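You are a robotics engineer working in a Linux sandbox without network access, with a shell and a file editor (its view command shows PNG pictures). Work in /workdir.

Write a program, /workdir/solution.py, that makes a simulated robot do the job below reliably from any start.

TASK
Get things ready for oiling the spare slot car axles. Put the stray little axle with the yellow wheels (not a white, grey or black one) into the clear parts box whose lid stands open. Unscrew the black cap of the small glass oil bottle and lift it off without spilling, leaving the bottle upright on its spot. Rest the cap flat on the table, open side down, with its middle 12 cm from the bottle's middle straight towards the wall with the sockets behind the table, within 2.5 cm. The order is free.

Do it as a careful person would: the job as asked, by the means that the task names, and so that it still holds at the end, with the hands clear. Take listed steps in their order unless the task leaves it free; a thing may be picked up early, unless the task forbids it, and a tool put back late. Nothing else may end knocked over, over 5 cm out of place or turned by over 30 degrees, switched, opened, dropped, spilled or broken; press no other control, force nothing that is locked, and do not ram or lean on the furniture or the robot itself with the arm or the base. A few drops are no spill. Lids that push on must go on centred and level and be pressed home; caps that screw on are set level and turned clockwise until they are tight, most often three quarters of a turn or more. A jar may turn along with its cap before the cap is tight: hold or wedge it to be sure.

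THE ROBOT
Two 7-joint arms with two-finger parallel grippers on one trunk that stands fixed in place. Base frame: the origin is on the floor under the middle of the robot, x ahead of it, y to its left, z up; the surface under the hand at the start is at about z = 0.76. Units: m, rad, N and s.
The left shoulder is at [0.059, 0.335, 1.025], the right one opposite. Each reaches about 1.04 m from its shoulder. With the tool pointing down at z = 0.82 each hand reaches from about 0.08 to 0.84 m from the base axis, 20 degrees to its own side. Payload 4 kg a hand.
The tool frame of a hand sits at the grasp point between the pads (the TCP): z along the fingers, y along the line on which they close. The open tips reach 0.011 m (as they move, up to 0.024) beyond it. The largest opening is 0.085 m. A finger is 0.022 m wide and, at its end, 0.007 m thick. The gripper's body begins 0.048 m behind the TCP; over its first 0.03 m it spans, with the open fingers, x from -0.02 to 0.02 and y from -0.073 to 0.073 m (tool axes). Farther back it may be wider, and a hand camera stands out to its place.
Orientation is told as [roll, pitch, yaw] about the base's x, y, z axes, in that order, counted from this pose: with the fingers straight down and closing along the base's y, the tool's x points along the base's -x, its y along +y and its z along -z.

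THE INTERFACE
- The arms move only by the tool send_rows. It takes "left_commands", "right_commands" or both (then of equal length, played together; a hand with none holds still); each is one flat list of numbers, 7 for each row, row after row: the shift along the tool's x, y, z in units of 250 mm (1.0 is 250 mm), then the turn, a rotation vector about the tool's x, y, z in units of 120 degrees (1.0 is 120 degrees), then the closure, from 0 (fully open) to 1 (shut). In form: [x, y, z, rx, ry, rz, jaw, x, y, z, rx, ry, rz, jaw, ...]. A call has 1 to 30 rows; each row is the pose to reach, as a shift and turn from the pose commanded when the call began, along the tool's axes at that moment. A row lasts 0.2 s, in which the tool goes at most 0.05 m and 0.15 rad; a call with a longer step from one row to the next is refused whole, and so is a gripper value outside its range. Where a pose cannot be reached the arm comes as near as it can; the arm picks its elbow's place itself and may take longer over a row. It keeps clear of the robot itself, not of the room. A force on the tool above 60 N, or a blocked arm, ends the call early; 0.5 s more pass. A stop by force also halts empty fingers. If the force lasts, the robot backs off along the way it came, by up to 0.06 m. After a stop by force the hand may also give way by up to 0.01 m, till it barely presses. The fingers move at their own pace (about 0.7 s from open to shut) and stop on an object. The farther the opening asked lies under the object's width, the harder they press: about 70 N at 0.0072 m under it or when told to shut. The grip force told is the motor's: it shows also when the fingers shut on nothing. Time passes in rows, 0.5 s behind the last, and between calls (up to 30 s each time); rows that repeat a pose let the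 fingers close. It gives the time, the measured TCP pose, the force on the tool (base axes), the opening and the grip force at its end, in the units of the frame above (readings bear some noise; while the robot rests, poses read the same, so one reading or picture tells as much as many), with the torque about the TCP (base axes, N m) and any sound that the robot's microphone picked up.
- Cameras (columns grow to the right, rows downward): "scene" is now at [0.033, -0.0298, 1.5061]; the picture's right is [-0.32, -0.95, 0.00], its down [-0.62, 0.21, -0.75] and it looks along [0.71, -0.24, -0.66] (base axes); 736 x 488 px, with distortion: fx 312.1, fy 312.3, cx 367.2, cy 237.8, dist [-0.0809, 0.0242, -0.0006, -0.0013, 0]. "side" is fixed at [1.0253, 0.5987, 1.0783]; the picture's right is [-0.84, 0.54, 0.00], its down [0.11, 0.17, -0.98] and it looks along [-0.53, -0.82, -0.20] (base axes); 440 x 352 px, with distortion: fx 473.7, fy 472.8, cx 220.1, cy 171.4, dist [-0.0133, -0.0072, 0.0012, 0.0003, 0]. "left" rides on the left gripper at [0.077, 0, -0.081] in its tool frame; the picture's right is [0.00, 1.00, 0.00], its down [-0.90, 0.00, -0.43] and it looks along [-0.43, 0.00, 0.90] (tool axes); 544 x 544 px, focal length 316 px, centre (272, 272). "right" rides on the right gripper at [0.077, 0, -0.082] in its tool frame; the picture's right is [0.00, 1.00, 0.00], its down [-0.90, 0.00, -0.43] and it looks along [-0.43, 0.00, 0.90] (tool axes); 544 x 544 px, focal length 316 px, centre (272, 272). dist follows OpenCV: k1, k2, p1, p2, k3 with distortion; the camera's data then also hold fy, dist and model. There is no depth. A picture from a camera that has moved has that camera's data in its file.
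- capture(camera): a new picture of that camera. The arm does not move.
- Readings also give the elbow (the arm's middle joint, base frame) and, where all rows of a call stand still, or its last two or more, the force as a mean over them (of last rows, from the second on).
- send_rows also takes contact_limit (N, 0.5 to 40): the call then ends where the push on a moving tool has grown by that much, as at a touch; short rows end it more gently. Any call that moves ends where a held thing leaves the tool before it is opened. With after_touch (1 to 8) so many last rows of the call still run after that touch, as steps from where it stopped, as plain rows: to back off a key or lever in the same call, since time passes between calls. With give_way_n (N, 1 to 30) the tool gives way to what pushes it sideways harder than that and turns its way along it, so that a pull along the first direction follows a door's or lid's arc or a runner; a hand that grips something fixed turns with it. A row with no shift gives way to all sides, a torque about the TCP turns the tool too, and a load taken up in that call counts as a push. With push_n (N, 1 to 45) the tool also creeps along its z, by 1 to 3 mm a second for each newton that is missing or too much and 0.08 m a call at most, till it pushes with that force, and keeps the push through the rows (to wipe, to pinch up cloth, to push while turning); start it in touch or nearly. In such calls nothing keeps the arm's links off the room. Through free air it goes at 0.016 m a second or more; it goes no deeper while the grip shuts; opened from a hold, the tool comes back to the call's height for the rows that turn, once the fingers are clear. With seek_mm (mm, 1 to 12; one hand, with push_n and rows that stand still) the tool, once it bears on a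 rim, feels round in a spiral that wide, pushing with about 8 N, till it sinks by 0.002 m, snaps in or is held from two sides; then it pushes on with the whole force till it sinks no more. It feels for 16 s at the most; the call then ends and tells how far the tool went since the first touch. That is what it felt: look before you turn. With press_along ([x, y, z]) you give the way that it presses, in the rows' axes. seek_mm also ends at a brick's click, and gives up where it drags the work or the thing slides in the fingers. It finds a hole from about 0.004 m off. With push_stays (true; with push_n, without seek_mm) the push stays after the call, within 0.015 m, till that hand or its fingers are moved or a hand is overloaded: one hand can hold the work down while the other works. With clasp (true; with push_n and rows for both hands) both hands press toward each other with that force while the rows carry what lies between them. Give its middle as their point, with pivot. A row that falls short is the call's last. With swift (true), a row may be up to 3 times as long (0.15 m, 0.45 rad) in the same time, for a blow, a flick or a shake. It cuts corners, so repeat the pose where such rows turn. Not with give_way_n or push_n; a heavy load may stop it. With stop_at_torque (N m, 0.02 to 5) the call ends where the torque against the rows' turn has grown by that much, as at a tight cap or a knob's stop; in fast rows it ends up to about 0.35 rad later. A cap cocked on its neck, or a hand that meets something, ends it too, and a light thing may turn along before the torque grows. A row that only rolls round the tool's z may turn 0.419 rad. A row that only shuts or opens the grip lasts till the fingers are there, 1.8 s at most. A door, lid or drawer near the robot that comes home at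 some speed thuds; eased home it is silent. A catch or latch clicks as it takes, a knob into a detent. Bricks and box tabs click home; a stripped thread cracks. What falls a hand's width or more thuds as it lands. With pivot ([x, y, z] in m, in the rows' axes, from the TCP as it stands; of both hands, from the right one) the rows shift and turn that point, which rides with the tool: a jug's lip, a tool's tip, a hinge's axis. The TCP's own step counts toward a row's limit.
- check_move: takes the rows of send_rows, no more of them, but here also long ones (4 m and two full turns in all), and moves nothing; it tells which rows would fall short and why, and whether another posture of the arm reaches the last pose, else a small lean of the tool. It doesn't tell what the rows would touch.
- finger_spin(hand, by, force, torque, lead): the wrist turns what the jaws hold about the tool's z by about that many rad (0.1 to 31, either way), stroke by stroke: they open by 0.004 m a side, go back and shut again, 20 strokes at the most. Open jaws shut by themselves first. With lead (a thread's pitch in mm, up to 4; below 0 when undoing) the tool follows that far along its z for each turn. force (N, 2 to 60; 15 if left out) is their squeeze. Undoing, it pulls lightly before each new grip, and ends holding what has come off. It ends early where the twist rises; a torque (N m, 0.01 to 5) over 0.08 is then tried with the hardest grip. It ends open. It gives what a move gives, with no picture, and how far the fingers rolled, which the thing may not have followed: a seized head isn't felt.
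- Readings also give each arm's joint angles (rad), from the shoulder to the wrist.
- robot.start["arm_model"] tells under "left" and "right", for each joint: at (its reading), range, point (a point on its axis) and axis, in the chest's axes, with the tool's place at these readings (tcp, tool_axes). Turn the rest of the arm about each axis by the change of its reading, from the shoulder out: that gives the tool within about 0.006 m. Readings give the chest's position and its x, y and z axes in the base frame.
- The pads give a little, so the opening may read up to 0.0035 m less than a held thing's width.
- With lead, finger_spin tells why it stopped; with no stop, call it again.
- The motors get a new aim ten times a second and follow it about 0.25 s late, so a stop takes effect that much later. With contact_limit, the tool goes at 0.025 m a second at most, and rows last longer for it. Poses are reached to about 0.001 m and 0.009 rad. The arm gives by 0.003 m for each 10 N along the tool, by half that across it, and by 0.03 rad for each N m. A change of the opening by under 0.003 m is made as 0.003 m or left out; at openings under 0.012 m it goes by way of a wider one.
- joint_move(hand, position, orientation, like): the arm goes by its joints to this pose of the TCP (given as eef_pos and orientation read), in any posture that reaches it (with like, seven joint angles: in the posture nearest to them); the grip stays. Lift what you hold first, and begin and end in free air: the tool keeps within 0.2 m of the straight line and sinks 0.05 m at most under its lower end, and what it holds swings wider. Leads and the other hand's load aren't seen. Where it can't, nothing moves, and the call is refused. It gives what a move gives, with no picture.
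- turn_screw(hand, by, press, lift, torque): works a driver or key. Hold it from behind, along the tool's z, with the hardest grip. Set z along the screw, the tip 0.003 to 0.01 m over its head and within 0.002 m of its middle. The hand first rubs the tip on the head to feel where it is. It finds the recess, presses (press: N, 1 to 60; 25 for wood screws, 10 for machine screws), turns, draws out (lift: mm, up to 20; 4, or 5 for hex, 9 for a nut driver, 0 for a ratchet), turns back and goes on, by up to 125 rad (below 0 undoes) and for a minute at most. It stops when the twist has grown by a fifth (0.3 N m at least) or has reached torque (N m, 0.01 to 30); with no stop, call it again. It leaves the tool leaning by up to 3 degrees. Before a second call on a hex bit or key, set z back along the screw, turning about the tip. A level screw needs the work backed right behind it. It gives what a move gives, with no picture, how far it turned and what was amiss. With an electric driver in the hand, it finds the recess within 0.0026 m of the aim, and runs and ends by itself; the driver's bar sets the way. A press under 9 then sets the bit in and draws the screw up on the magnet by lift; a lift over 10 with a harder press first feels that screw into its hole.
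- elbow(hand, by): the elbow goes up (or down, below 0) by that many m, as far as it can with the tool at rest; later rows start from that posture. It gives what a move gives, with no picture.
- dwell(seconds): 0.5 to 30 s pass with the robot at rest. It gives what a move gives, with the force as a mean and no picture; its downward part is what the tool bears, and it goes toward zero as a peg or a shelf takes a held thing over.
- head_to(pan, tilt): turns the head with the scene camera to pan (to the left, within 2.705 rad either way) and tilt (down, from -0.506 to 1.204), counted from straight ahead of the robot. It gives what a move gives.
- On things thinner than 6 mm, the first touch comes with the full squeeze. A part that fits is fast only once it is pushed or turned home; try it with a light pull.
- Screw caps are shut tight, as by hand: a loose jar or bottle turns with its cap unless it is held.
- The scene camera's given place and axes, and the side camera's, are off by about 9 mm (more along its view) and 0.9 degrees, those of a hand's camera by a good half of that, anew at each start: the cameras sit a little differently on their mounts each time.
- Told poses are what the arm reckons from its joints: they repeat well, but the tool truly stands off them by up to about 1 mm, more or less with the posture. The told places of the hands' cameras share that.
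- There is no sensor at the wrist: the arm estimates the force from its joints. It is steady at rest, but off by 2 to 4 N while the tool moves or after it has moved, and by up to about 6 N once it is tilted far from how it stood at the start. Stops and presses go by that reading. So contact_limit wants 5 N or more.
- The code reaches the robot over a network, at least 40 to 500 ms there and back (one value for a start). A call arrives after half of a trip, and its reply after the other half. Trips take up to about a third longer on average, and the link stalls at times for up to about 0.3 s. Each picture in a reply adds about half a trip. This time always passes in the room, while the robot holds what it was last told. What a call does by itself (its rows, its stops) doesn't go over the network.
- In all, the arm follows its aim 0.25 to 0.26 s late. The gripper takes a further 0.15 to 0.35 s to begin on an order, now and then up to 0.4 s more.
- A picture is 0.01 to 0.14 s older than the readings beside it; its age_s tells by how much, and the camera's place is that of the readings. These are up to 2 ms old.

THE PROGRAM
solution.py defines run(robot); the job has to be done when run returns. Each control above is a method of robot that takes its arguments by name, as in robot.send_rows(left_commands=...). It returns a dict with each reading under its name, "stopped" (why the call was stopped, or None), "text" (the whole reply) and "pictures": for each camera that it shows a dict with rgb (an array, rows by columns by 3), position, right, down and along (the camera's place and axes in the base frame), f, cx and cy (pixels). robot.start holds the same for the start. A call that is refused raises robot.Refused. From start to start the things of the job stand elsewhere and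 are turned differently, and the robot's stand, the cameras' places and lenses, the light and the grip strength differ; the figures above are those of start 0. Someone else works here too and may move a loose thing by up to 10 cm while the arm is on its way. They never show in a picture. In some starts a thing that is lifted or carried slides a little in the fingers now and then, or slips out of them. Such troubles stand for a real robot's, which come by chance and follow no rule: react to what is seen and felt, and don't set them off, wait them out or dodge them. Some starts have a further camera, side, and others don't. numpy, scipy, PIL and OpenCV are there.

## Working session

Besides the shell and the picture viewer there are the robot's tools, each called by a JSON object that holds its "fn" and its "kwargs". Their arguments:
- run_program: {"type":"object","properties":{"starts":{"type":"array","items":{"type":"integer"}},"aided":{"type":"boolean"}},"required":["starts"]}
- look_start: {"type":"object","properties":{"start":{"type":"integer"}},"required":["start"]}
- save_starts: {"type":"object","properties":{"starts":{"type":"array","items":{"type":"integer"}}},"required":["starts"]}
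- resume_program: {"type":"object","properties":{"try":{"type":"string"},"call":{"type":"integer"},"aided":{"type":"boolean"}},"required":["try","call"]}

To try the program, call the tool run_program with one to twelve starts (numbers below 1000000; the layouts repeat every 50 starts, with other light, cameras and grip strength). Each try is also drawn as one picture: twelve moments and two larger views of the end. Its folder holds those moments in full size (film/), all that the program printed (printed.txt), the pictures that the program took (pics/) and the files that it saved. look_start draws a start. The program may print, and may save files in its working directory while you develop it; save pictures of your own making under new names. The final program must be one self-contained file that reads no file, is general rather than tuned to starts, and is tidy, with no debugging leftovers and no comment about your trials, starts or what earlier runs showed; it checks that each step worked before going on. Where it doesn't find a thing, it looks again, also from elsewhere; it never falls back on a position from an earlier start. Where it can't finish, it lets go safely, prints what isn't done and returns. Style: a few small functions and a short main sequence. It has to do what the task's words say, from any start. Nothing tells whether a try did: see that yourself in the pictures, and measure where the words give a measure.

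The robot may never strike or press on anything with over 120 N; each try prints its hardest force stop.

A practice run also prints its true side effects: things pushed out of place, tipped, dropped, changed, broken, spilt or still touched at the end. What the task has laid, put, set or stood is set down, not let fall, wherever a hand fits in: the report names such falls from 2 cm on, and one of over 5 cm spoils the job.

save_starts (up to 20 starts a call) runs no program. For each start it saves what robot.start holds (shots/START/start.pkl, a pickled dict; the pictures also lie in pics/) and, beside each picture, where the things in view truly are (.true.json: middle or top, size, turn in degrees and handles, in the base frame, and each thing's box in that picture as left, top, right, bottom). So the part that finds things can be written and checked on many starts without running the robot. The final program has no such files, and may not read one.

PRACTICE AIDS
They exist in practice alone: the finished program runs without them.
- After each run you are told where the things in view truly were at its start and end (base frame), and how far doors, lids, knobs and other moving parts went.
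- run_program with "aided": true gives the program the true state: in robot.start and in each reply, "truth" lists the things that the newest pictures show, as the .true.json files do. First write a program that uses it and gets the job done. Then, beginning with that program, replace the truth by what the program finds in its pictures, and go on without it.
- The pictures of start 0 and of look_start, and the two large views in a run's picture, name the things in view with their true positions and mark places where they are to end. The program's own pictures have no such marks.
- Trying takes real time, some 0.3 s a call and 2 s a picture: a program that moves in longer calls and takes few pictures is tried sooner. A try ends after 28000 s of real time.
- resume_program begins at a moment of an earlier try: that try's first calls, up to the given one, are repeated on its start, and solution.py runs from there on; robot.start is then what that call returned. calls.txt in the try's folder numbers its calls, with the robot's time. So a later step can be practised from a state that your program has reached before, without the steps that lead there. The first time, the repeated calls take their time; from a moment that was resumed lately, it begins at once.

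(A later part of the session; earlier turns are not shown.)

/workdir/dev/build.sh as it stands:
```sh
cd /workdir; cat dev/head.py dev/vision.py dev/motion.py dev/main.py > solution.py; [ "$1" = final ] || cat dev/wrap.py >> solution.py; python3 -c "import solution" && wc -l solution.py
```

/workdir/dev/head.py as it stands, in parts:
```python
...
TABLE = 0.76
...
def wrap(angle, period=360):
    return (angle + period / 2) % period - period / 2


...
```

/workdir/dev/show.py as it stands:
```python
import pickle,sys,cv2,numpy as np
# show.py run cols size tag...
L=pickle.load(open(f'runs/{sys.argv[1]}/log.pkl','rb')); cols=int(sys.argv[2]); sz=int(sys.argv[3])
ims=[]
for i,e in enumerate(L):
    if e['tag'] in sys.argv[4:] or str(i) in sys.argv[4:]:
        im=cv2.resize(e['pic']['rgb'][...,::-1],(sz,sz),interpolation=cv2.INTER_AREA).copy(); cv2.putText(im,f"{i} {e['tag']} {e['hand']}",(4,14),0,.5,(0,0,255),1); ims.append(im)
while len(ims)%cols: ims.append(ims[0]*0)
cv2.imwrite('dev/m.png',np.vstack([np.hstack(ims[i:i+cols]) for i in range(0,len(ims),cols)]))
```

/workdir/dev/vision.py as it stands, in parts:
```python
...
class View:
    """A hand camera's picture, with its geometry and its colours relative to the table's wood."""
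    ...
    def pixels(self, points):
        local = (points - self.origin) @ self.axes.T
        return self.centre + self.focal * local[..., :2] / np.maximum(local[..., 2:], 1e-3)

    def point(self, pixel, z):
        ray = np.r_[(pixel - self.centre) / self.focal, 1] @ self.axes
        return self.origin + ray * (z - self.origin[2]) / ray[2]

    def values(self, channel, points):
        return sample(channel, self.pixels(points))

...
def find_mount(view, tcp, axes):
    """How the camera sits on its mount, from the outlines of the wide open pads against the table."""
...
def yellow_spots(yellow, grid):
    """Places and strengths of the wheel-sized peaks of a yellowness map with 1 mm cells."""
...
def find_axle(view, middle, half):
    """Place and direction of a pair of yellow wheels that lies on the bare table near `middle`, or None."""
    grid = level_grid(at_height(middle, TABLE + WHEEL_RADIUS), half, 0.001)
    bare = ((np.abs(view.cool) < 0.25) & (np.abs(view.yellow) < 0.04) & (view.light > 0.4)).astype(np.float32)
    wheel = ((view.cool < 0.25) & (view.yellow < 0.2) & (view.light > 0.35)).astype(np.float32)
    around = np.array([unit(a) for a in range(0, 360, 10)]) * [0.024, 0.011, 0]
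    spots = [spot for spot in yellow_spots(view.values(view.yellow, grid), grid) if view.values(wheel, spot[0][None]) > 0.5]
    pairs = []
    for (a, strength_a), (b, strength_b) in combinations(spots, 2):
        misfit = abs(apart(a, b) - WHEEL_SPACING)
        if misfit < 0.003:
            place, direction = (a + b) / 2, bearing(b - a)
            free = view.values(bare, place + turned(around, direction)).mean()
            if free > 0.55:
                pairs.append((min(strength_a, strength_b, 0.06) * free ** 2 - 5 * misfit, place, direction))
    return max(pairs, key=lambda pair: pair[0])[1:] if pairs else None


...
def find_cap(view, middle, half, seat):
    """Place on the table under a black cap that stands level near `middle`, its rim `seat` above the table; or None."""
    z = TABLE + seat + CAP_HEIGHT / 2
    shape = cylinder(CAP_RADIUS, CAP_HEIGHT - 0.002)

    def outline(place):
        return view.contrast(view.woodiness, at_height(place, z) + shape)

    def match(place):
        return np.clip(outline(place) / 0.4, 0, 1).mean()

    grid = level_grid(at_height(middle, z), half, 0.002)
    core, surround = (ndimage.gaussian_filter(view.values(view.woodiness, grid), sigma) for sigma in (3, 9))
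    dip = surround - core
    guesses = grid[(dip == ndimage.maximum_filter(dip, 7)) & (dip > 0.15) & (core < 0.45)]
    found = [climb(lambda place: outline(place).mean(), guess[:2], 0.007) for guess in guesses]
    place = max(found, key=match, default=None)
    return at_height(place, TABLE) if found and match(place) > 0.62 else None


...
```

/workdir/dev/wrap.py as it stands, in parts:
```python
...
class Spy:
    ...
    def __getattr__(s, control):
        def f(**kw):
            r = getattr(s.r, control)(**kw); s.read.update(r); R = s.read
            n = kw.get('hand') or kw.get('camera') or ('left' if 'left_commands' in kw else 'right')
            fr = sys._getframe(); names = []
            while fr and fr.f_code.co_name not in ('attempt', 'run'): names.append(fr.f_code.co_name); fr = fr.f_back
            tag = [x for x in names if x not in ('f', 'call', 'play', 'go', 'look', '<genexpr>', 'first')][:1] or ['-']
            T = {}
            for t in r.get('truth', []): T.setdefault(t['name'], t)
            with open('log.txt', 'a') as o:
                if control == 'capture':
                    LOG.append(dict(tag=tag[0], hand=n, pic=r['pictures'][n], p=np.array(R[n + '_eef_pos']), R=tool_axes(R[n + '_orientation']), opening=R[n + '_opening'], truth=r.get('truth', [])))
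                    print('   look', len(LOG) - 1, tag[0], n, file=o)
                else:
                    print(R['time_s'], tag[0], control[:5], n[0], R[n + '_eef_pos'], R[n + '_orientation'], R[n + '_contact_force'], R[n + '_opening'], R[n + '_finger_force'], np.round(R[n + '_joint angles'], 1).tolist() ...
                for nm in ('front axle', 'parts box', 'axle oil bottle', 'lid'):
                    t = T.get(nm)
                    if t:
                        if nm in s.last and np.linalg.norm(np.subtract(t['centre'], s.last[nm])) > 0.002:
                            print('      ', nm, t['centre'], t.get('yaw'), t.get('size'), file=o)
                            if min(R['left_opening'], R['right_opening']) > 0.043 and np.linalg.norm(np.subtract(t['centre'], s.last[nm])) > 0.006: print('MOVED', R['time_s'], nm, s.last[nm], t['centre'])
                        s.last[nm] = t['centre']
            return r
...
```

{"fn": "run_program", "kwargs": {"starts": [7,26,39,4], "aided": true}}

```text
start 7: the program ran to its end; ended at 153 s after 61 calls; force stops 0; side effects: none; picture: runs/008_start7/film.png
truly, at the start (base frame, m): front axle middle [0.469, -0.109, 0.764], turned 153.0 degrees; parts box middle [0.829, 0.047, 0.77], turned -90.0 degrees; axle oil bottle middle [0.54, 0.13, 0.8], turned -90.0 degrees; lid middle [0.54, 0.13, 0.834], turned -90.0 degrees; work table front strip top [0.575, 0.05, 0.76], turned -90.0 degrees
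truly, at the end (base frame, m): front axle middle [0.844, 0.083, 0.776], turned 87.0 degrees; parts box middle [0.829, 0.047, 0.77], turned -90.0 degrees; axle oil bottle middle [0.54, 0.13, 0.8], turned -90.0 degrees; lid middle [0.66, 0.129, 0.769], turned 60.0 degrees; work table front strip top [0.575, 0.05, 0.76], turned -90.0 degrees; throttle plunger middle [0.822, 0.32, 0.81], slid to -0.0 (shut 0.0, open 0.013); speed controller middle [0.83, 0.32, 0.779], turned -90.0 degrees; tarnished pickup shoe middle [0.814, 0.106, 0.769], turned 2.0 degrees; tarnished pickup shoe middle [0.812, 0.101, 0.767], turned -171.0 degrees; tarnished pickup shoe middle [0.822, 0.109, 0.77], turned -1.0 degrees; worn pickup shoe middle [0.821, 0.101, 0.767], turned 50.0 degrees; worn pickup shoe middle [0.821, 0.097, 0.767], turned 28.0 degrees; motor end bell middle [0.817, 0.081, 0.773], turned -87.0 degrees; motor bulkhead middle [0.816, 0.081, 0.765], turned -3.0 degrees; slot car wheel middle [0.84, 0.106, 0.764], turned -20.0 degrees; slot car tyre middle [0.808, 0.055, 0.771], turned -75.0 degrees
truly, parts that move: throttle plunger slides from 0 (shut) to 13 (open) mm: -0 at the start, -0 to -0 on the way, -0 at the end
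-0.23139750289428468 [0.53967849 0.12983708 0.76      ] [0.66025124 0.12920303 0.76      ] True

start 26: the program ran to its end; ended at 130 s after 61 calls; force stops 0; side effects: none; picture: runs/008_start26/film.png
truly, at the start (base frame, m): front axle middle [0.735, 0.026, 0.764], turned -72.0 degrees; parts box middle [0.879, 0.047, 0.77], turned -90.0 degrees; axle oil bottle middle [0.59, 0.13, 0.8], turned -90.0 degrees; lid middle [0.59, 0.13, 0.834], turned -90.0 degrees; work table front strip top [0.625, 0.05, 0.76], turned -90.0 degrees
truly, at the end (base frame, m): parts box middle [0.879, 0.047, 0.77], turned -90.0 degrees; axle oil bottle middle [0.59, 0.13, 0.8], turned -89.0 degrees; lid middle [0.71, 0.129, 0.769], turned 60.0 degrees; work table front strip top [0.625, 0.05, 0.76], turned -90.0 degrees; throttle plunger middle [0.872, 0.32, 0.81], slid to -0.0 (shut 0.0, open 0.013); speed controller middle [0.88, 0.32, 0.779], turned -90.0 degrees; tarnished pickup shoe middle [0.864, 0.105, 0.769], turned 2.0 degrees; tarnished pickup shoe middle [0.862, 0.101, 0.767], turned -171.0 degrees; tarnished pickup shoe middle [0.872, 0.109, 0.77], turned -1.0 degrees; worn pickup shoe middle [0.871, 0.101, 0.767], turned 50.0 degrees; motor end bell middle [0.867, 0.081, 0.773], turned -87.0 degrees; front axle middle [0.886, 0.08, 0.776], turned -84.0 degrees; controller lead middle [0.943, 0.28, 0.765]; slot car chassis middle [0.886, 0.035, 0.771], turned -90.0 degrees; slot car chassis middle [0.896, 0.034, 0.771], turned -90.0 degrees; slot car chassis middle [0.906, 0.034, 0.771], turned -90.0 degrees
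truly, parts that move: throttle plunger slides from 0 (shut) to 13 (open) mm: -0 at the start, -0 to -0 on the way, -0 at the end; parts box lid turns from 0 (shut) to 172 (open) degrees: 172 at the start, 172 to 172 on the way, 172 at the end; parts box latch turns from 0 (shut) to 110 (open) degrees: 13 at the start, 13 to 13 on the way, 13 at the end; tyre box latch turns from 0 (shut) to 110 (open) degrees: 0 at the start, 0 to 0 on the way, 0 at the end
MOVED 26.0 front axle [0.735, 0.026, 0.764] [0.886, 0.08, 0.776]
MOVED 28.1 front axle [0.886, 0.08, 0.776] [0.735, 0.026, 0.764]
MOVED 68.7 front axle [0.894, 0.082, 0.776] [0.886, 0.08, 0.776]
0.04964315769927567 [0.58996729 0.12939383 0.76      ] [0.71036168 0.12893931 0.76      ] True

start 39: the program ran to its end; ended at 154 s after 72 calls; force stops 0; side effects: none; picture: runs/008_start39/film.png
truly, at the start (base frame, m): front axle middle [0.716, -0.005, 0.764], turned 179.0 degrees; parts box middle [0.879, -0.003, 0.77], turned -90.0 degrees; axle oil bottle middle [0.59, 0.08, 0.8], turned -90.0 degrees; lid middle [0.59, 0.08, 0.834], turned -90.0 degrees; work table front strip top [0.625, 0.0, 0.76], turned -90.0 degrees; throttle plunger middle [0.872, 0.27, 0.81], slid to -0.0 (shut 0.0, open 0.013)
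truly, at the end (base frame, m): parts box middle [0.879, -0.003, 0.77], turned -90.0 degrees; axle oil bottle middle [0.591, 0.08, 0.8], turned -91.0 degrees; lid middle [0.71, 0.079, 0.769], turned 59.0 degrees; work table front strip top [0.625, 0.0, 0.76], turned -90.0 degrees; throttle plunger middle [0.872, 0.27, 0.81], slid to -0.0 (shut 0.0, open 0.013); speed controller middle [0.88, 0.27, 0.779], turned -90.0 degrees; tarnished pickup shoe middle [0.864, 0.055, 0.769], turned 2.0 degrees; motor end bell middle [0.867, 0.031, 0.773], turned -87.0 degrees; controller lead middle [0.943, 0.23, 0.765]; slot car chassis middle [0.886, -0.015, 0.771], turned -90.0 degrees; motor armature middle [0.866, -0.045, 0.774], turned -152.0 degrees; slot car chassis middle [0.896, -0.016, 0.771], turned -90.0 degrees; slot car chassis middle [0.906, -0.016, 0.771], turned -90.0 degrees; brush holder middle [0.888, -0.055, 0.769], turned -90.0 degrees; body clip middle [0.902, -0.05, 0.769], turned -90.0 degrees; parts box lid middle [0.948, -0.002, 0.771], turned to 172.0 degrees (shut 0.0, open 172.0)
truly, parts that move: throttle plunger slides from 0 (shut) to 13 (open) mm: -0 at the start, -0 to -0 on the way, -0 at the end; parts box lid turns from 0 (shut) to 172 (open) degrees: 172 at the start, 172 to 172 on the way, 172 at the end; parts box latch turns from 0 (shut) to 110 (open) degrees: 13 at the start, 13 to 13 on the way, 13 at the end
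put_axle_in_box: the axle is no longer where it was
put_axle_in_box: the axle is no longer where it was
-0.4092031379166731 [0.59042548 0.08040292 0.76      ] [0.71072595 0.0793666  0.76      ] True

start 4: the program ran to its end; ended at 123 s after 63 calls; force stops 0; side effects: none; picture: runs/008_start4/film.png
truly, at the start (base frame, m): front axle middle [0.601, -0.213, 0.764], turned -39.0 degrees; parts box middle [0.829, -0.003, 0.77], turned -90.0 degrees; axle oil bottle middle [0.54, 0.08, 0.8], turned -90.0 degrees; lid middle [0.54, 0.08, 0.834], turned -90.0 degrees; work table front strip top [0.575, 0.0, 0.76], turned -90.0 degrees; throttle plunger middle [0.822, 0.27, 0.81], slid to -0.0 (shut 0.0, open 0.013)
truly, at the end (base frame, m): front axle middle [0.844, 0.033, 0.776], turned -93.0 degrees; parts box middle [0.829, -0.003, 0.77], turned -90.0 degrees; axle oil bottle middle [0.541, 0.08, 0.8], turned -90.0 degrees; lid middle [0.66, 0.079, 0.769], turned 60.0 degrees; work table front strip top [0.575, 0.0, 0.76], turned -90.0 degrees; throttle plunger middle [0.822, 0.27, 0.81], slid to -0.0 (shut 0.0, open 0.013); speed controller middle [0.83, 0.27, 0.779], turned -90.0 degrees; tarnished pickup shoe middle [0.814, 0.055, 0.769], turned 2.0 degrees; tarnished pickup shoe middle [0.814, 0.059, 0.764], turned -6.0 degrees; tarnished pickup shoe middle [0.812, 0.051, 0.767], turned -171.0 degrees; tarnished pickup shoe middle [0.822, 0.059, 0.77], turned -1.0 degrees; worn pickup shoe middle [0.821, 0.051, 0.767], turned 50.0 degrees; box divider middle [0.814, 0.037, 0.771], turned -90.0 degrees; motor end bell middle [0.817, 0.031, 0.773], turned -87.0 degrees; motor bulkhead middle [0.816, 0.031, 0.765],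 turned -3.0 degrees; slot car wheel middle [0.84, 0.056, 0.764], turned -20.0 degrees
truly, parts that move: throttle plunger slides from 0 (shut) to 13 (open) mm: -0 at the start, -0 to -0 on the way, -0 at the end
0.15578282289629866 [0.54019511 0.07999841 0.76      ] [0.66106243 0.07952115 0.76      ] True
```

```bash
cd /workdir && wc -l dev/{head,vision,motion,main,wrap}.py; head -48 runs/008_start39/log.txt | cut -c1-170; python3 dev/show.py 008_start39 3 500 pick_axle 6 7
```

```text
   81 dev/head.py
  205 dev/vision.py
  136 dev/motion.py
  166 dev/main.py
   35 dev/wrap.py
  623 total
10.0 swing joint l [0.6207, 0.1402, 0.9701] [-0.002, 0.607, 3.138] [-0.9, -1.0, -0.2] 0.0853 0.0 [0.7, 0.4, 0.4, 1.8, 0.2, 0.4, -0.6] None 
   look 0 get_bearings left
20.3 swing joint r [0.6196, -0.1401, 0.9701] [-0.004, 0.614, 3.14] [-0.4, -0.3, 1.5] 0.0853 0.0 [0.7, 0.4, 0.4, 1.8, 0.2, 0.4, -0.6] None 
   look 1 get_bearings right
   look 2 survey left
   look 3 survey left
23.1 visit send_ l [0.4992, 0.1492, 0.9796] [0.0, 0.178, 3.14] [-0.4, -0.7, -1.5] 0.0853 0.0 [0.6, 0.3, 0.2, 1.7, -0.0, 1.0, -0.4] None 
   look 4 survey left
   look 5 survey left
26.7 visit send_ r [0.5602, -0.4803, 0.961] [0.0, 0.259, -3.14] [-0.8, -1.3, 1.2] 0.0853 0.1 [-0.3, 0.4, 0.1, 1.6, -0.2, 0.8, 0.5] None 
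30.1 pick_axle send_ l [0.7234, 0.0037, 0.8895] [0.002, 0.353, 1.721] [-0.2, -1.0, -3.7] 0.0464 0.1 [0.2, 1.1, -0.3, 0.6, -0.0, 1.3, 1.1] None 
   look 6 pick_axle left
36.0 swing joint l [0.6195, 0.1398, 0.97] [0.0, 0.612, 3.14] [0.4, -2.1, 1.1] 0.0464 0.1 [0.7, 0.4, 0.4, 1.8, 0.2, 0.4, -0.6] None 
37.7 visit send_ l [0.6208, 0.14, 0.9695] [0.0, 0.611, 3.14] [-0.3, -2.8, 0.9] 0.0853 0.0 [0.7, 0.4, 0.4, 1.8, 0.2, 0.4, -0.6] None 
   look 7 survey left
39.9 visit send_ l [0.5, 0.1496, 0.9809] [-0.002, 0.176, -3.141] [0.7, -2.4, -0.7] 0.0853 0.2 [0.6, 0.3, 0.2, 1.7, 0.0, 1.0, -0.4] None 
   look 8 survey left
   look 9 survey left
44.0 pick_axle send_ l [0.7503, 0.0083, 0.8891] [0.003, 0.527, 1.723] [-1.7, -3.8, -2.3] 0.0464 0.0 [0.1, 1.2, -0.4, 0.6, -0.1, 1.2, 1.2] None 
   look 10 pick_axle left
50.3 swing joint l [0.6205, 0.1401, 0.9701] [0.002, 0.611, 3.141] [-0.3, -1.2, -0.3] 0.0464 0.1 [0.7, 0.4, 0.4, 1.8, 0.2, 0.4, -0.6] None 
51.4 visit send_ l [0.6194, 0.1397, 0.9703] [0.002, 0.611, 3.141] [-0.4, -1.0, -0.3] 0.0853 0.1 [0.7, 0.4, 0.4, 1.8, 0.2, 0.4, -0.6] None 
   look 11 survey left
53.5 visit send_ l [0.5003, 0.1495, 0.9802] [-0.004, 0.178, -3.138] [0.9, -0.7, -1.1] 0.0853 0.1 [0.6, 0.3, 0.2, 1.7, 0.0, 1.0, -0.4] None 
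   look 12 survey left
   look 13 survey left
57.9 pick_axle send_ l [0.719, 0.0008, 0.8885] [0.005, 0.347, 1.726] [-0.6, -1.5, -2.0] 0.0464 0.0 [0.3, 1.1, -0.3, 0.6, -0.0, 1.3, 1.1] None 
   look 14 pick_axle left
59.6 pick_axle send_ l [0.7154, -0.0011, 0.8219] [-0.003, 0.351, 1.57] [-0.7, -0.8, -1.6] 0.0464 0.0 [0.2, 1.2, -0.3, 0.6, -0.0, 1.2, 1.2] None 
   look 15 pick_axle left
61.4 pick_axle send_ l [0.7166, -0.0022, 0.7861] [0.002, 0.351, 1.546] [-0.1, -0.8, -0.3] 0.0464 0.1 [0.2, 1.3, -0.3, 0.6, -0.0, 1.2, 1.3] None 
63.2 grip send_ l [0.7165, -0.0022, 0.7861] [0.002, 0.351, 1.546] [-0.2, -0.7, -0.1] 0.032 27.5 [0.2, 1.3, -0.3, 0.6, -0.0, 1.2, 1.3] None 
64.5 carry send_ l [0.7163, -0.0026, 0.8218] [0.002, 0.351, 1.546] [-1.0, -1.7, -3.3] 0.032 27.6 [0.2, 1.2, -0.3, 0.6, -0.0, 1.2, 1.2] None 
       front axle [0.716, -0.006, 0.8] 179.0 [0.032, 0.008, 0.008]
68.2 carry send_ l [0.8215, 0.0332, 0.8208] [-0.005, 0.703, -3.14] [0.1, -1.1, 0.7] 0.032 27.9 [0.7, 1.1, 0.6, 1.1, -0.3, 0.4, -0.4] None 
       front axle [0.832, 0.033, 0.801] -89.0 [0.032, 0.008, 0.008]
69.3 carry send_ l [0.8215, 0.0333, 0.8214] [-0.002, 0.693, -3.138] [0.3, -1.0, 0.2] 0.032 28.0 [0.7, 1.1, 0.6, 1.1, -0.3, 0.4, -0.4] None 
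   look 16 put_axle_in_box left
71.1 put_axle_in_box send_ l [0.8858, 0.0346, 0.8205] [0.004, 0.705, -3.134] [0.4, -2.2, 1.0] 0.032 28.0 [0.6, 1.3, 0.6, 0.7, -0.3, 0.6, -0.4] None 
       front axle [0.896, 0.035, 0.801] -89.0 [0.032, 0.008, 0.008]
72.8 set_down send_ l [0.8857, 0.0352, 0.8104] [0.003, 0.703, -3.133] [1.0, -2.5, 1.3] 0.032 28.6 [0.6, 1.3, 0.6, 0.7, -0.3, 0.6, -0.4] None 
       front axle [0.896, 0.035, 0.79] -89.0 [0.032, 0.008, 0.008]
74.3 grip send_ l [0.8857, 0.0351, 0.8104] [0.003, 0.703, -3.133] [1.0, -2.4, 1.6] 0.0408 0.1 [0.6, 1.3, 0.6, 0.7, -0.3, 0.6, -0.4] None 
       front axle [0.894, 0.034, 0.777] -95.0 [0.032, 0.008, 0.008]
75.4 put_axle_in_box send_ l [0.8853, 0.0346, 0.8294] [-0.006, 0.695, -3.138] [-0.2, -2.6, 0.4] 0.0408 0.1 [0.6, 1.3, 0.6, 0.7, -0.3, 0.6, -0.4] None 
76.7 put_axle_in_box send_ l [0.8215, 0.0331, 0.8214] [0.005, 0.696, -3.131] [1.1, -2.7, 0.4] 0.0408 0.1 [0.7, 1.1, 0.6, 1.1, -0.3, 0.4, -0.4] None 
   look 17 put_axle_in_box left
78.4 rise send_ l [0.8211, 0.0331, 0.8896] [0.0, 0.7, -3.135] [-0.2, -1.8, -1.3] 0.0408 0.0 [0.7, 1.0, 0.6, 1.0, -0.3, 0.5, -0.3] None 
```

View /workdir/dev/m.png

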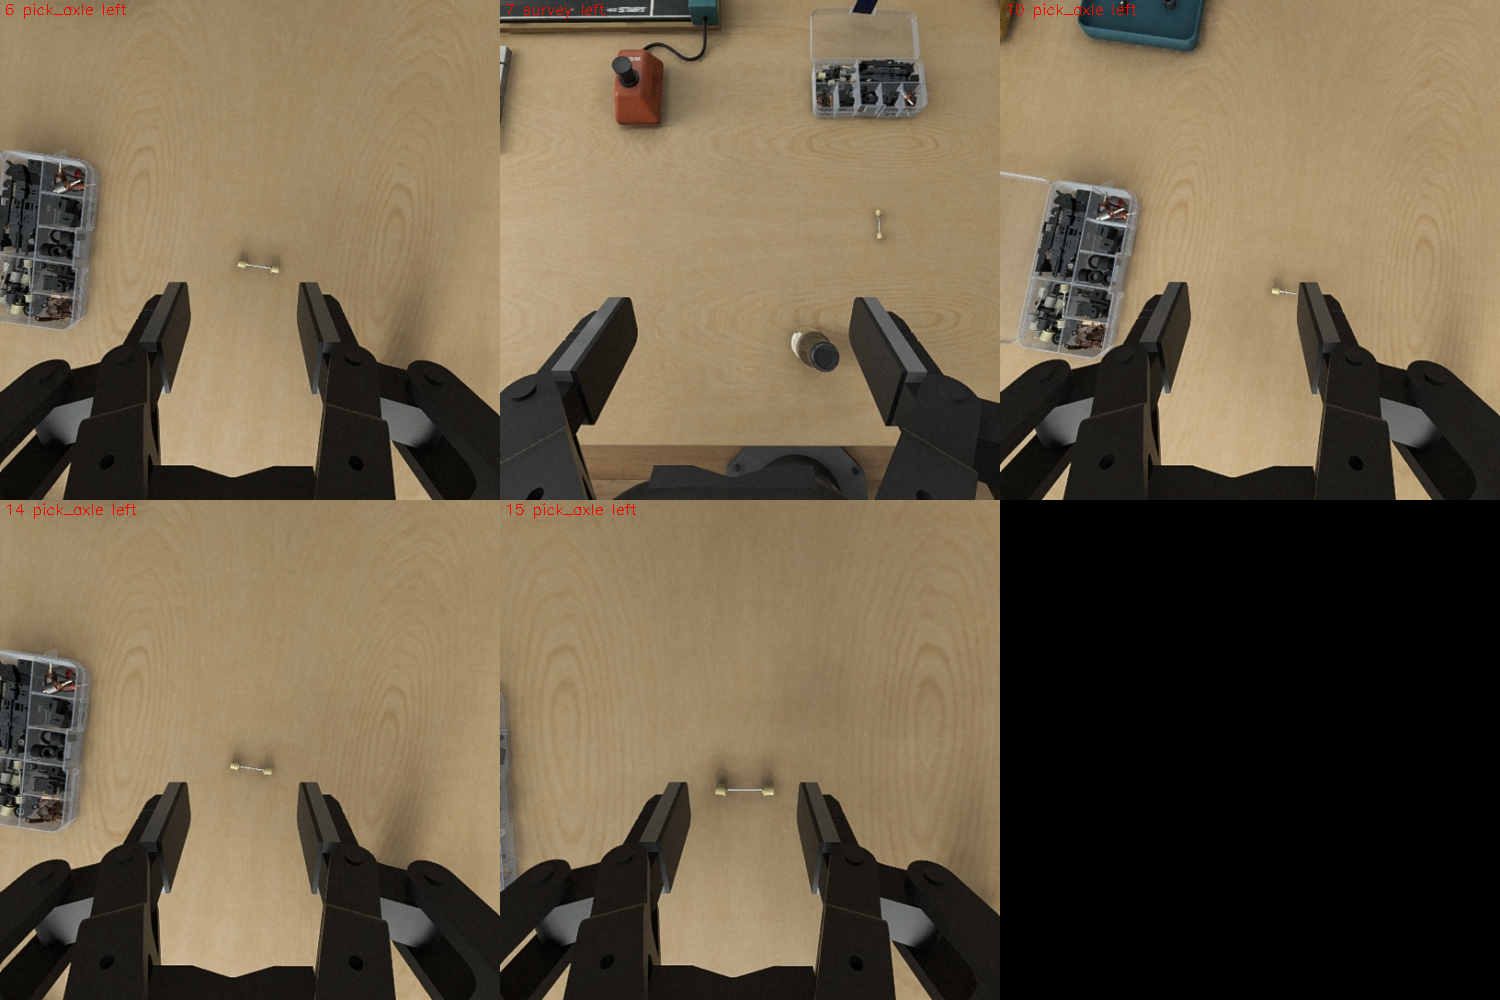

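```bash
cd /workdir && cat > dev/t6.py <<'E'
import pickle,glob,sys
exec(open('dev/head.py').read()+open('dev/vision.py').read())
np.set_printoptions(precision=3,suppress=True,linewidth=200)
L=pickle.load(open('runs/008_start39/log.pkl','rb')); sh={}
for e in L[:2]: sh[e['hand']]=find_mount(View(e['pic'],np.zeros(6)),e['p'],e['R'])
for i in (3,5,9,13):
    e=L[i]; v=View(e['pic'],sh[e['hand']]); r=find_axle(v,v.point(v.centre,TABLE),.3); print(i,r,v.pixels(np.array([.716,-.005,.764])))
E
python3 dev/t6.py; python3 - <<'E'
s=open('/workdir/dev/vision.py').read()
s=s.replace('''    def values(self, channel, points):''','''    def shows(self, point):
        return np.all(np.abs(self.pixels(point) - self.centre) < self.centre - 15)

    def values(self, channel, points):''')
s=s.replace('''    spots = [spot for spot in yellow_spots(view.values(view.yellow, grid), grid) if view.values(wheel, spot[0][None]) > 0.5]
''','''    spots = [(spot, strength) for spot, strength in yellow_spots(view.values(view.yellow, grid), grid)
             if view.shows(spot) and view.values(wheel, spot[None]) > 0.5]
''')
s=s.replace("guess[:2], 0.007) for guess in guesses]","guess[:2], 0.007) for guess in guesses if view.shows(guess)]")
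open('/workdir/dev/vision.py','w').write(s)
w=open('/workdir/dev/wrap.py').read()
w=w.replace("            for t in r.get('truth', []): T.setdefault(t['name'], t)\n","            for i, t in enumerate(r.get('truth', [])):\n                if t['name'] != 'front axle' or i == 0: T.setdefault(t['name'], t)\n")
open('/workdir/dev/wrap.py','w').write(w)
E
python3 dev/t6.py; sh dev/build.sh
```

```text
3 (array([ 0.717, -0.004,  0.764]), np.float64(-0.2733155461145401)) [412.608 243.129]
5 (array([ 0.723, -0.001,  0.764]), np.float64(8.321667988894504)) [459.348 -19.104]
9 (array([0.751, 0.003, 0.764]), np.float64(8.617829288538172)) [460.933 -17.59 ]
13 (array([ 0.72 , -0.002,  0.764]), np.float64(8.773360330755072)) [462.489 -16.463]
3 (array([ 0.717, -0.004,  0.764]), np.float64(-0.2733155461145401)) [412.608 243.129]
5 None [459.348 -19.104]
9 None [460.933 -17.59 ]
13 None [462.489 -16.463]
628 solution.py
```

{"fn": "run_program", "kwargs": {"starts": [5,6,8,9,10,12,13,14]}}

```text
start 5: the program ran to its end; ended at 127 s after 63 calls; force stops 0; side effects: none; picture: runs/009_start5/film.png
truly, at the start (base frame, m): front axle middle [0.547, -0.17, 0.764], turned 163.0 degrees; parts box middle [0.829, -0.003, 0.77], turned -90.0 degrees; axle oil bottle middle [0.54, 0.08, 0.8], turned -90.0 degrees; lid middle [0.54, 0.08, 0.834], turned -90.0 degrees; work table front strip top [0.575, 0.0, 0.76], turned -90.0 degrees; throttle plunger middle [0.822, 0.27, 0.81], slid to -0.0 (shut 0.0, open 0.013); speed controller middle [0.83, 0.27, 0.779], turned -90.0 degrees; box divider middle [0.814, 0.037, 0.771], turned -90.0 degrees; motor end bell middle [0.817, 0.031, 0.773], turned -87.0 degrees; motor bulkhead middle [0.816, 0.031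, 0.765], turned -3.0 degrees; slot car tyre middle [0.808, 0.005, 0.771], turned -75.0 degrees; motor bulkhead middle [0.816, 0.02, 0.766], turned -6.0 degrees; slot car tyre middle [0.819, 0.005, 0.772], turned -91.0 degrees; front axle middle [0.836, 0.03, 0.776], turned -83.0 degrees; slot car wheel middle [0.84, 0.056, 0.764], turned -20.0 degrees; slot car tyre middle [0.809, -0.006, 0.767], turned -83.0 degrees
truly, at the end (base frame, m): front axle middle [0.844, 0.033, 0.776], turned 87.0 degrees; parts box middle [0.829, -0.003, 0.77], turned -90.0 degrees; axle oil bottle middle [0.539, 0.08, 0.8], turned -89.0 degrees; lid middle [0.66, 0.079, 0.769], turned 60.0 degrees; work table front strip top [0.575, 0.0, 0.76], turned -90.0 degrees; throttle plunger middle [0.822, 0.27, 0.81], slid to -0.0 (shut 0.0, open 0.013); speed controller middle [0.83, 0.27, 0.779], turned -90.0 degrees; tarnished pickup shoe middle [0.814, 0.055, 0.769], turned 2.0 degrees; tarnished pickup shoe middle [0.812, 0.051, 0.767], turned -171.0 degrees; tarnished pickup shoe middle [0.822, 0.059, 0.77], turned -1.0 degrees; worn pickup shoe middle [0.821, 0.051, 0.767], turned 50.0 degrees; worn pickup shoe middle [0.821, 0.047, 0.767], turned 28.0 degrees; motor end bell middle [0.817, 0.031, 0.773], turned -87.0 degrees; motor bulkhead middle [0.816, 0.031, 0.765], turned -3.0 degrees; motor bulkhead middle [0.816, 0.02, 0.766], turned -6.0 degrees; slot car wheel middle [0.84, 0.056, 0.764], turned -20.0 degrees
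truly, parts that move: throttle plunger slides from 0 (shut) to 13 (open) mm: -0 at the start, -0 to -0 on the way, -0 at the end
-0.2446965117240146 [0.53905428 0.07915608 0.76      ] [0.65938188 0.07831489 0.76      ] True

start 6: the program ran to its end; ended at 121 s after 60 calls; force stops 0; side effects: none; picture: runs/009_start6/film.png
truly, at the start (base frame, m): front axle middle [0.686, 0.001, 0.764], turned -166.0 degrees; parts box middle [0.829, -0.003, 0.77], turned -90.0 degrees; axle oil bottle middle [0.54, 0.08, 0.8], turned -90.0 degrees; lid middle [0.54, 0.08, 0.834], turned -90.0 degrees; work table front strip top [0.575, 0.0, 0.76], turned -90.0 degrees
truly, at the end (base frame, m): front axle middle [0.844, 0.032, 0.776], turned -92.0 degrees; parts box middle [0.829, -0.003, 0.77], turned -90.0 degrees; axle oil bottle middle [0.54, 0.08, 0.8], turned -90.0 degrees; lid middle [0.659, 0.08, 0.769], turned 60.0 degrees; work table front strip top [0.575, 0.0, 0.76], turned -90.0 degrees; throttle plunger middle [0.822, 0.27, 0.81], slid to -0.0 (shut 0.0, open 0.013); speed controller middle [0.83, 0.27, 0.779], turned -90.0 degrees; tarnished pickup shoe middle [0.814, 0.055, 0.769], turned 2.0 degrees; tarnished pickup shoe middle [0.812, 0.051, 0.767], turned -171.0 degrees; tarnished pickup shoe middle [0.822, 0.059, 0.77], turned -1.0 degrees; motor end bell middle [0.817, 0.031, 0.773], turned -87.0 degrees; motor bulkhead middle [0.816, 0.02, 0.766], turned -6.0 degrees; slot car tyre middle [0.808, 0.005, 0.771], turned -75.0 degrees; front axle middle [0.836, 0.03, 0.776], turned -84.0 degrees; rear axle middle [0.842, 0.041, 0.773], turned -103.0 degrees; slot car tyre middle [0.819, 0.005, 0.772], turned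 -91.0 degrees
truly, parts that move: throttle plunger slides from 0 (shut) to 13 (open) mm: -0 at the start, -0 to -0 on the way, -0 at the end
0.002369408297276374 [0.53976495 0.08054482 0.76      ] [0.65937051 0.08054979 0.76      ] True

start 8: the program ran to its end; ended at 122 s after 59 calls; force stops 0; side effects: none; picture: runs/009_start8/film.png
truly, at the start (base frame, m): front axle middle [0.665, -0.192, 0.764], turned -143.0 degrees; parts box middle [0.879, -0.003, 0.77], turned -90.0 degrees; axle oil bottle middle [0.59, 0.08, 0.8], turned -90.0 degrees; lid middle [0.59, 0.08, 0.834], turned -90.0 degrees; work table front strip top [0.625, 0.0, 0.76], turned -90.0 degrees; throttle plunger middle [0.872, 0.27, 0.81], slid to -0.0 (shut 0.0, open 0.013)
truly, at the end (base frame, m): front axle middle [0.894, 0.032, 0.776], turned -91.0 degrees; parts box middle [0.879, -0.003, 0.77], turned -90.0 degrees; axle oil bottle middle [0.59, 0.08, 0.8], turned -91.0 degrees; lid middle [0.71, 0.08, 0.769], turned 60.0 degrees; work table front strip top [0.625, 0.0, 0.76], turned -90.0 degrees; throttle plunger middle [0.872, 0.27, 0.81], slid to -0.0 (shut 0.0, open 0.013); speed controller middle [0.88, 0.27, 0.779], turned -90.0 degrees; tarnished pickup shoe middle [0.864, 0.055, 0.769], turned 2.0 degrees; tarnished pickup shoe middle [0.862, 0.051, 0.767], turned -171.0 degrees; controller lead middle [0.943, 0.23, 0.765]; slot car chassis middle [0.886, -0.015, 0.771], turned -90.0 degrees; slot car chassis middle [0.896, -0.016, 0.771], turned -90.0 degrees; slot car chassis middle [0.906, -0.016, 0.771], turned -90.0 degrees; brush holder middle [0.888, -0.055, 0.769], turned -90.0 degrees; body clip middle [0.902, -0.05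, 0.769], turned -90.0 degrees; parts box lid middle [0.948, -0.002, 0.771], turned to 172.0 degrees (shut 0.0, open 172.0)
truly, parts that move: throttle plunger slides from 0 (shut) to 13 (open) mm: -0 at the start, -0 to -0 on the way, -0 at the end; parts box lid turns from 0 (shut) to 172 (open) degrees: 172 at the start, 172 to 172 on the way, 172 at the end; parts box latch turns from 0 (shut) to 110 (open) degrees: 13 at the start, 13 to 13 on the way, 13 at the end
0.06439032893487887 [0.59049444 0.08038843 0.76      ] [0.71073215 0.08037388 0.76      ] True

start 9: the program ran to its end; ended at 132 s after 57 calls; force stops 0; side effects: none; picture: runs/009_start9/film.png
truly, at the start (base frame, m): front axle middle [0.597, 0.007, 0.764], turned 164.0 degrees; parts box middle [0.779, -0.003, 0.77], turned -90.0 degrees; axle oil bottle middle [0.49, 0.08, 0.8], turned -90.0 degrees; lid middle [0.49, 0.08, 0.834], turned -90.0 degrees; work table front strip top [0.525, 0.0, 0.76], turned -90.0 degrees; split tyre middle [0.755, -0.235, 0.767], turned -90.0 degrees; scorched armature middle [0.749, -0.268, 0.768], turned -98.0 degrees; parts tray middle [0.775, -0.27, 0.767], turned -90.0 degrees; chipped motor magnet middle [0.793, -0.225, 0.768], turned -90.0 degrees; motor armature middle [0.766, -0.045, 0.774], turned -152.0 degrees; motor armature middle [0.764, -0.055, 0.765], turned 165.0 degrees; motor armature middle [0.76, -0.047, 0.765], turned -165.0 degrees; motor armature middle [0.796, -0.262, 0.768], turned -70.0 degrees; motor magnet middle [0.756, -0.032, 0.765], turned -143.0 degrees; motor magnet middle [0.762, -0.022, 0.772], turned 174.0 degrees; rear wheelset middle [0.788, -0.305, 0.769], turned -115.0 degrees
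truly, at the end (base frame, m): front axle middle [0.794, 0.033, 0.776], turned 87.0 degrees; parts box middle [0.779, -0.003, 0.77], turned -90.0 degrees; axle oil bottle middle [0.491, 0.08, 0.8], turned -91.0 degrees; lid middle [0.61, 0.08, 0.769], turned 59.0 degrees; work table front strip top [0.525, 0.0, 0.76], turned -90.0 degrees; throttle plunger middle [0.772, 0.27, 0.81], slid to -0.0 (shut 0.0, open 0.013); speed controller middle [0.78, 0.27, 0.779], turned -90.0 degrees; tarnished pickup shoe middle [0.764, 0.056, 0.769], turned 2.0 degrees; tarnished pickup shoe middle [0.762, 0.051, 0.767], turned -171.0 degrees; tarnished pickup shoe middle [0.772, 0.059, 0.77], turned -1.0 degrees; worn pickup shoe middle [0.771, 0.051, 0.767], turned 50.0 degrees; box divider middle [0.764, 0.037, 0.771], turned -90.0 degrees; worn pickup shoe middle [0.771, 0.047, 0.767], turned 28.0 degrees; motor end bell middle [0.767, 0.031, 0.773], turned -87.0 degrees; motor bulkhead middle [0.766, 0.031, 0.765], turned -3.0 degrees; motor bulkhead middle [0.766, 0.02, 0.766], turned -6.0 degrees
truly, parts that move: throttle plunger slides from 0 (shut) to 13 (open) mm: -0 at the start, -0 to -0 on the way, -0 at the end
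-2.244267337992731e-14 [0.49111227 0.08039011 0.76      ] [0.61102136 0.07965232 0.76      ] True

start 10: the program ran to its end; ended at 117 s after 62 calls; force stops 0; side effects: none; picture: runs/009_start10/film.png
truly, at the start (base frame, m): front axle middle [0.674, 0.107, 0.764], turned 45.0 degrees; parts box middle [0.829, -0.003, 0.77], turned -90.0 degrees; axle oil bottle middle [0.54, 0.08, 0.8], turned -90.0 degrees; lid middle [0.54, 0.08, 0.834], turned -90.0 degrees; work table front strip top [0.575, 0.0, 0.76], turned -90.0 degrees
truly, at the end (base frame, m): front axle middle [0.843, 0.032, 0.776], turned 90.0 degrees; parts box middle [0.829, -0.003, 0.77], turned -90.0 degrees; axle oil bottle middle [0.541, 0.08, 0.8], turned -91.0 degrees; lid middle [0.662, 0.08, 0.769], turned 59.0 degrees; work table front strip top [0.575, 0.0, 0.76], turned -90.0 degrees; throttle plunger middle [0.822, 0.27, 0.81], slid to -0.0 (shut 0.0, open 0.013); speed controller middle [0.83, 0.27, 0.779], turned -90.0 degrees; tarnished pickup shoe middle [0.814, 0.055, 0.769], turned 2.0 degrees; tarnished pickup shoe middle [0.812, 0.051, 0.767], turned -171.0 degrees; tarnished pickup shoe middle [0.822, 0.059, 0.77], turned -1.0 degrees; worn pickup shoe middle [0.821, 0.051, 0.767], turned 50.0 degrees; worn pickup shoe middle [0.821, 0.047, 0.767], turned 28.0 degrees; motor end bell middle [0.817, 0.031, 0.773], turned -87.0 degrees; motor bulkhead middle [0.816, 0.031, 0.765], turned -3.0 degrees; motor bulkhead middle [0.816, 0.02, 0.766], turned -6.0 degrees; slot car wheel middle [0.84, 0.056, 0.764], turned -20.0 degrees
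truly, parts that move: throttle plunger slides from 0 (shut) to 13 (open) mm: -0 at the start, -0 to -0 on the way, -0 at the end
take_cap_off: it found no way there; nothing moved
0.0022780005911617975 [0.54044971 0.08019661 0.76      ] [0.66220939 0.07924844 0.76      ] True

start 12: the program ran to its end; ended at 133 s after 63 calls; force stops 0; side effects: none; picture: runs/009_start12/film.png
truly, at the start (base frame, m): front axle middle [0.614, -0.162, 0.764], turned 8.0 degrees; parts box middle [0.829, 0.047, 0.77], turned -90.0 degrees; axle oil bottle middle [0.54, 0.13, 0.8], turned -90.0 degrees; lid middle [0.54, 0.13, 0.834], turned -90.0 degrees; work table front strip top [0.575, 0.05, 0.76], turned -90.0 degrees
truly, at the end (base frame, m): front axle middle [0.841, 0.086, 0.778], turned -84.0 degrees; parts box middle [0.829, 0.047, 0.77], turned -90.0 degrees; axle oil bottle middle [0.54, 0.13, 0.8], turned -90.0 degrees; lid middle [0.66, 0.13, 0.769], turned 60.0 degrees; work table front strip top [0.575, 0.05, 0.76], turned -90.0 degrees; throttle plunger middle [0.822, 0.32, 0.81], slid to -0.0 (shut 0.0, open 0.013); speed controller middle [0.83, 0.32, 0.779], turned -90.0 degrees; tarnished pickup shoe middle [0.814, 0.106, 0.769], turned 2.0 degrees; tarnished pickup shoe middle [0.812, 0.101, 0.767], turned -171.0 degrees; motor end bell middle [0.817, 0.081, 0.773], turned -87.0 degrees; slot car tyre middle [0.808, 0.055, 0.771], turned -75.0 degrees; front axle middle [0.835, 0.08, 0.776], turned -85.0 degrees; rear axle middle [0.842, 0.092, 0.773], turned -103.0 degrees; short rear axle middle [0.848, 0.087, 0.774], turned -96.0 degrees; front axle middle [0.854, 0.079, 0.776], turned -97.0 degrees; controller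 lead middle [0.893, 0.28, 0.765]
truly, parts that move: throttle plunger slides from 0 (shut) to 13 (open) mm: -0 at the start, -0 to -0 on the way, -0 at the end
-0.008153682633657861 [0.539365   0.12948408 0.76      ] [0.66041206 0.12928772 0.76      ] True

start 13: the program ran to its end; ended at 145 s after 63 calls; force stops 0; side effects: none; picture: runs/009_start13/film.png
truly, at the start (base frame, m): front axle middle [0.611, -0.218, 0.764], turned -131.0 degrees; parts box middle [0.829, -0.053, 0.77], turned -90.0 degrees; axle oil bottle middle [0.54, 0.03, 0.8], turned -90.0 degrees; lid middle [0.54, 0.03, 0.834], turned -90.0 degrees; work table front strip top [0.575, -0.05, 0.76], turned -90.0 degrees
truly, at the end (base frame, m): front axle middle [0.844, -0.017, 0.776], turned -93.0 degrees; parts box middle [0.829, -0.053, 0.77], turned -90.0 degrees; axle oil bottle middle [0.539, 0.031, 0.8], turned -89.0 degrees; lid middle [0.659, 0.03, 0.769], turned 60.0 degrees; work table front strip top [0.575, -0.05, 0.76], turned -90.0 degrees; throttle plunger middle [0.822, 0.22, 0.81], slid to -0.0 (shut 0.0, open 0.013); speed controller middle [0.83, 0.22, 0.779], turned -90.0 degrees; tarnished pickup shoe middle [0.814, 0.006, 0.769], turned 2.0 degrees; tarnished pickup shoe middle [0.812, 0.001, 0.767], turned -171.0 degrees; tarnished pickup shoe middle [0.822, 0.009, 0.77], turned -1.0 degrees; worn pickup shoe middle [0.821, 0.001, 0.767], turned 50.0 degrees; motor end bell middle [0.817, -0.019, 0.773], turned -87.0 degrees; motor bulkhead middle [0.816, -0.03, 0.766], turned -6.0 degrees; slot car tyre middle [0.808, -0.045, 0.771], turned -75.0 degrees; rear axle middle [0.842, -0.008, 0.773], turned -103.0 degrees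; front axle middle [0.836, -0.02, 0.776], turned -84.0 degrees
truly, parts that move: throttle plunger slides from 0 (shut) to 13 (open) mm: -0 at the start, -0 to -0 on the way, -0 at the end
0.0025849277194768564 [0.53982711 0.03003009 0.76      ] [0.65958679 0.02923198 0.76      ] True

start 14: the program ran to its end; ended at 140 s after 59 calls; force stops 0; side effects: none; picture: runs/009_start14/film.png
truly, at the start (base frame, m): front axle middle [0.461, -0.217, 0.764], turned -5.0 degrees; parts box middle [0.779, -0.003, 0.77], turned -90.0 degrees; axle oil bottle middle [0.49, 0.08, 0.8], turned -90.0 degrees; lid middle [0.49, 0.08, 0.834], turned -90.0 degrees; work table front strip top [0.525, 0.0, 0.76], turned -90.0 degrees
truly, at the end (base frame, m): parts box middle [0.779, -0.003, 0.77], turned -90.0 degrees; axle oil bottle middle [0.492, 0.08, 0.8], turned -92.0 degrees; lid middle [0.611, 0.08, 0.769], turned 58.0 degrees; work table front strip top [0.525, 0.0, 0.76], turned -90.0 degrees; throttle plunger middle [0.772, 0.27, 0.81], slid to -0.0 (shut 0.0, open 0.013); speed controller middle [0.78, 0.27, 0.779], turned -90.0 degrees; tarnished pickup shoe middle [0.764, 0.055, 0.769], turned 2.0 degrees; tarnished pickup shoe middle [0.762, 0.051, 0.767], turned -171.0 degrees; tarnished pickup shoe middle [0.772, 0.059, 0.77], turned -1.0 degrees; worn pickup shoe middle [0.771, 0.051, 0.767], turned 50.0 degrees; motor end bell middle [0.767, 0.031, 0.773], turned -87.0 degrees; rear axle middle [0.792, 0.041, 0.773], turned -103.0 degrees; controller lead middle [0.843, 0.23, 0.765]; slot car chassis middle [0.786, -0.015, 0.771], turned -90.0 degrees; slot car chassis middle [0.796, -0.016, 0.771], turned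 -90.0 degrees; slot car chassis middle [0.806, -0.016, 0.771], turned -90.0 degrees
truly, parts that move: throttle plunger slides from 0 (shut) to 13 (open) mm: -0 at the start, -0 to -0 on the way, -0 at the end; parts box lid turns from 0 (shut) to 172 (open) degrees: 172 at the start, 172 to 172 on the way, 172 at the end; parts box latch turns from 0 (shut) to 110 (open) degrees: 13 at the start, 13 to 13 on the way, 13 at the end
-1.5943281669237106e-14 [0.49172485 0.07990575 0.76      ] [0.61244799 0.07892293 0.76      ] True
```

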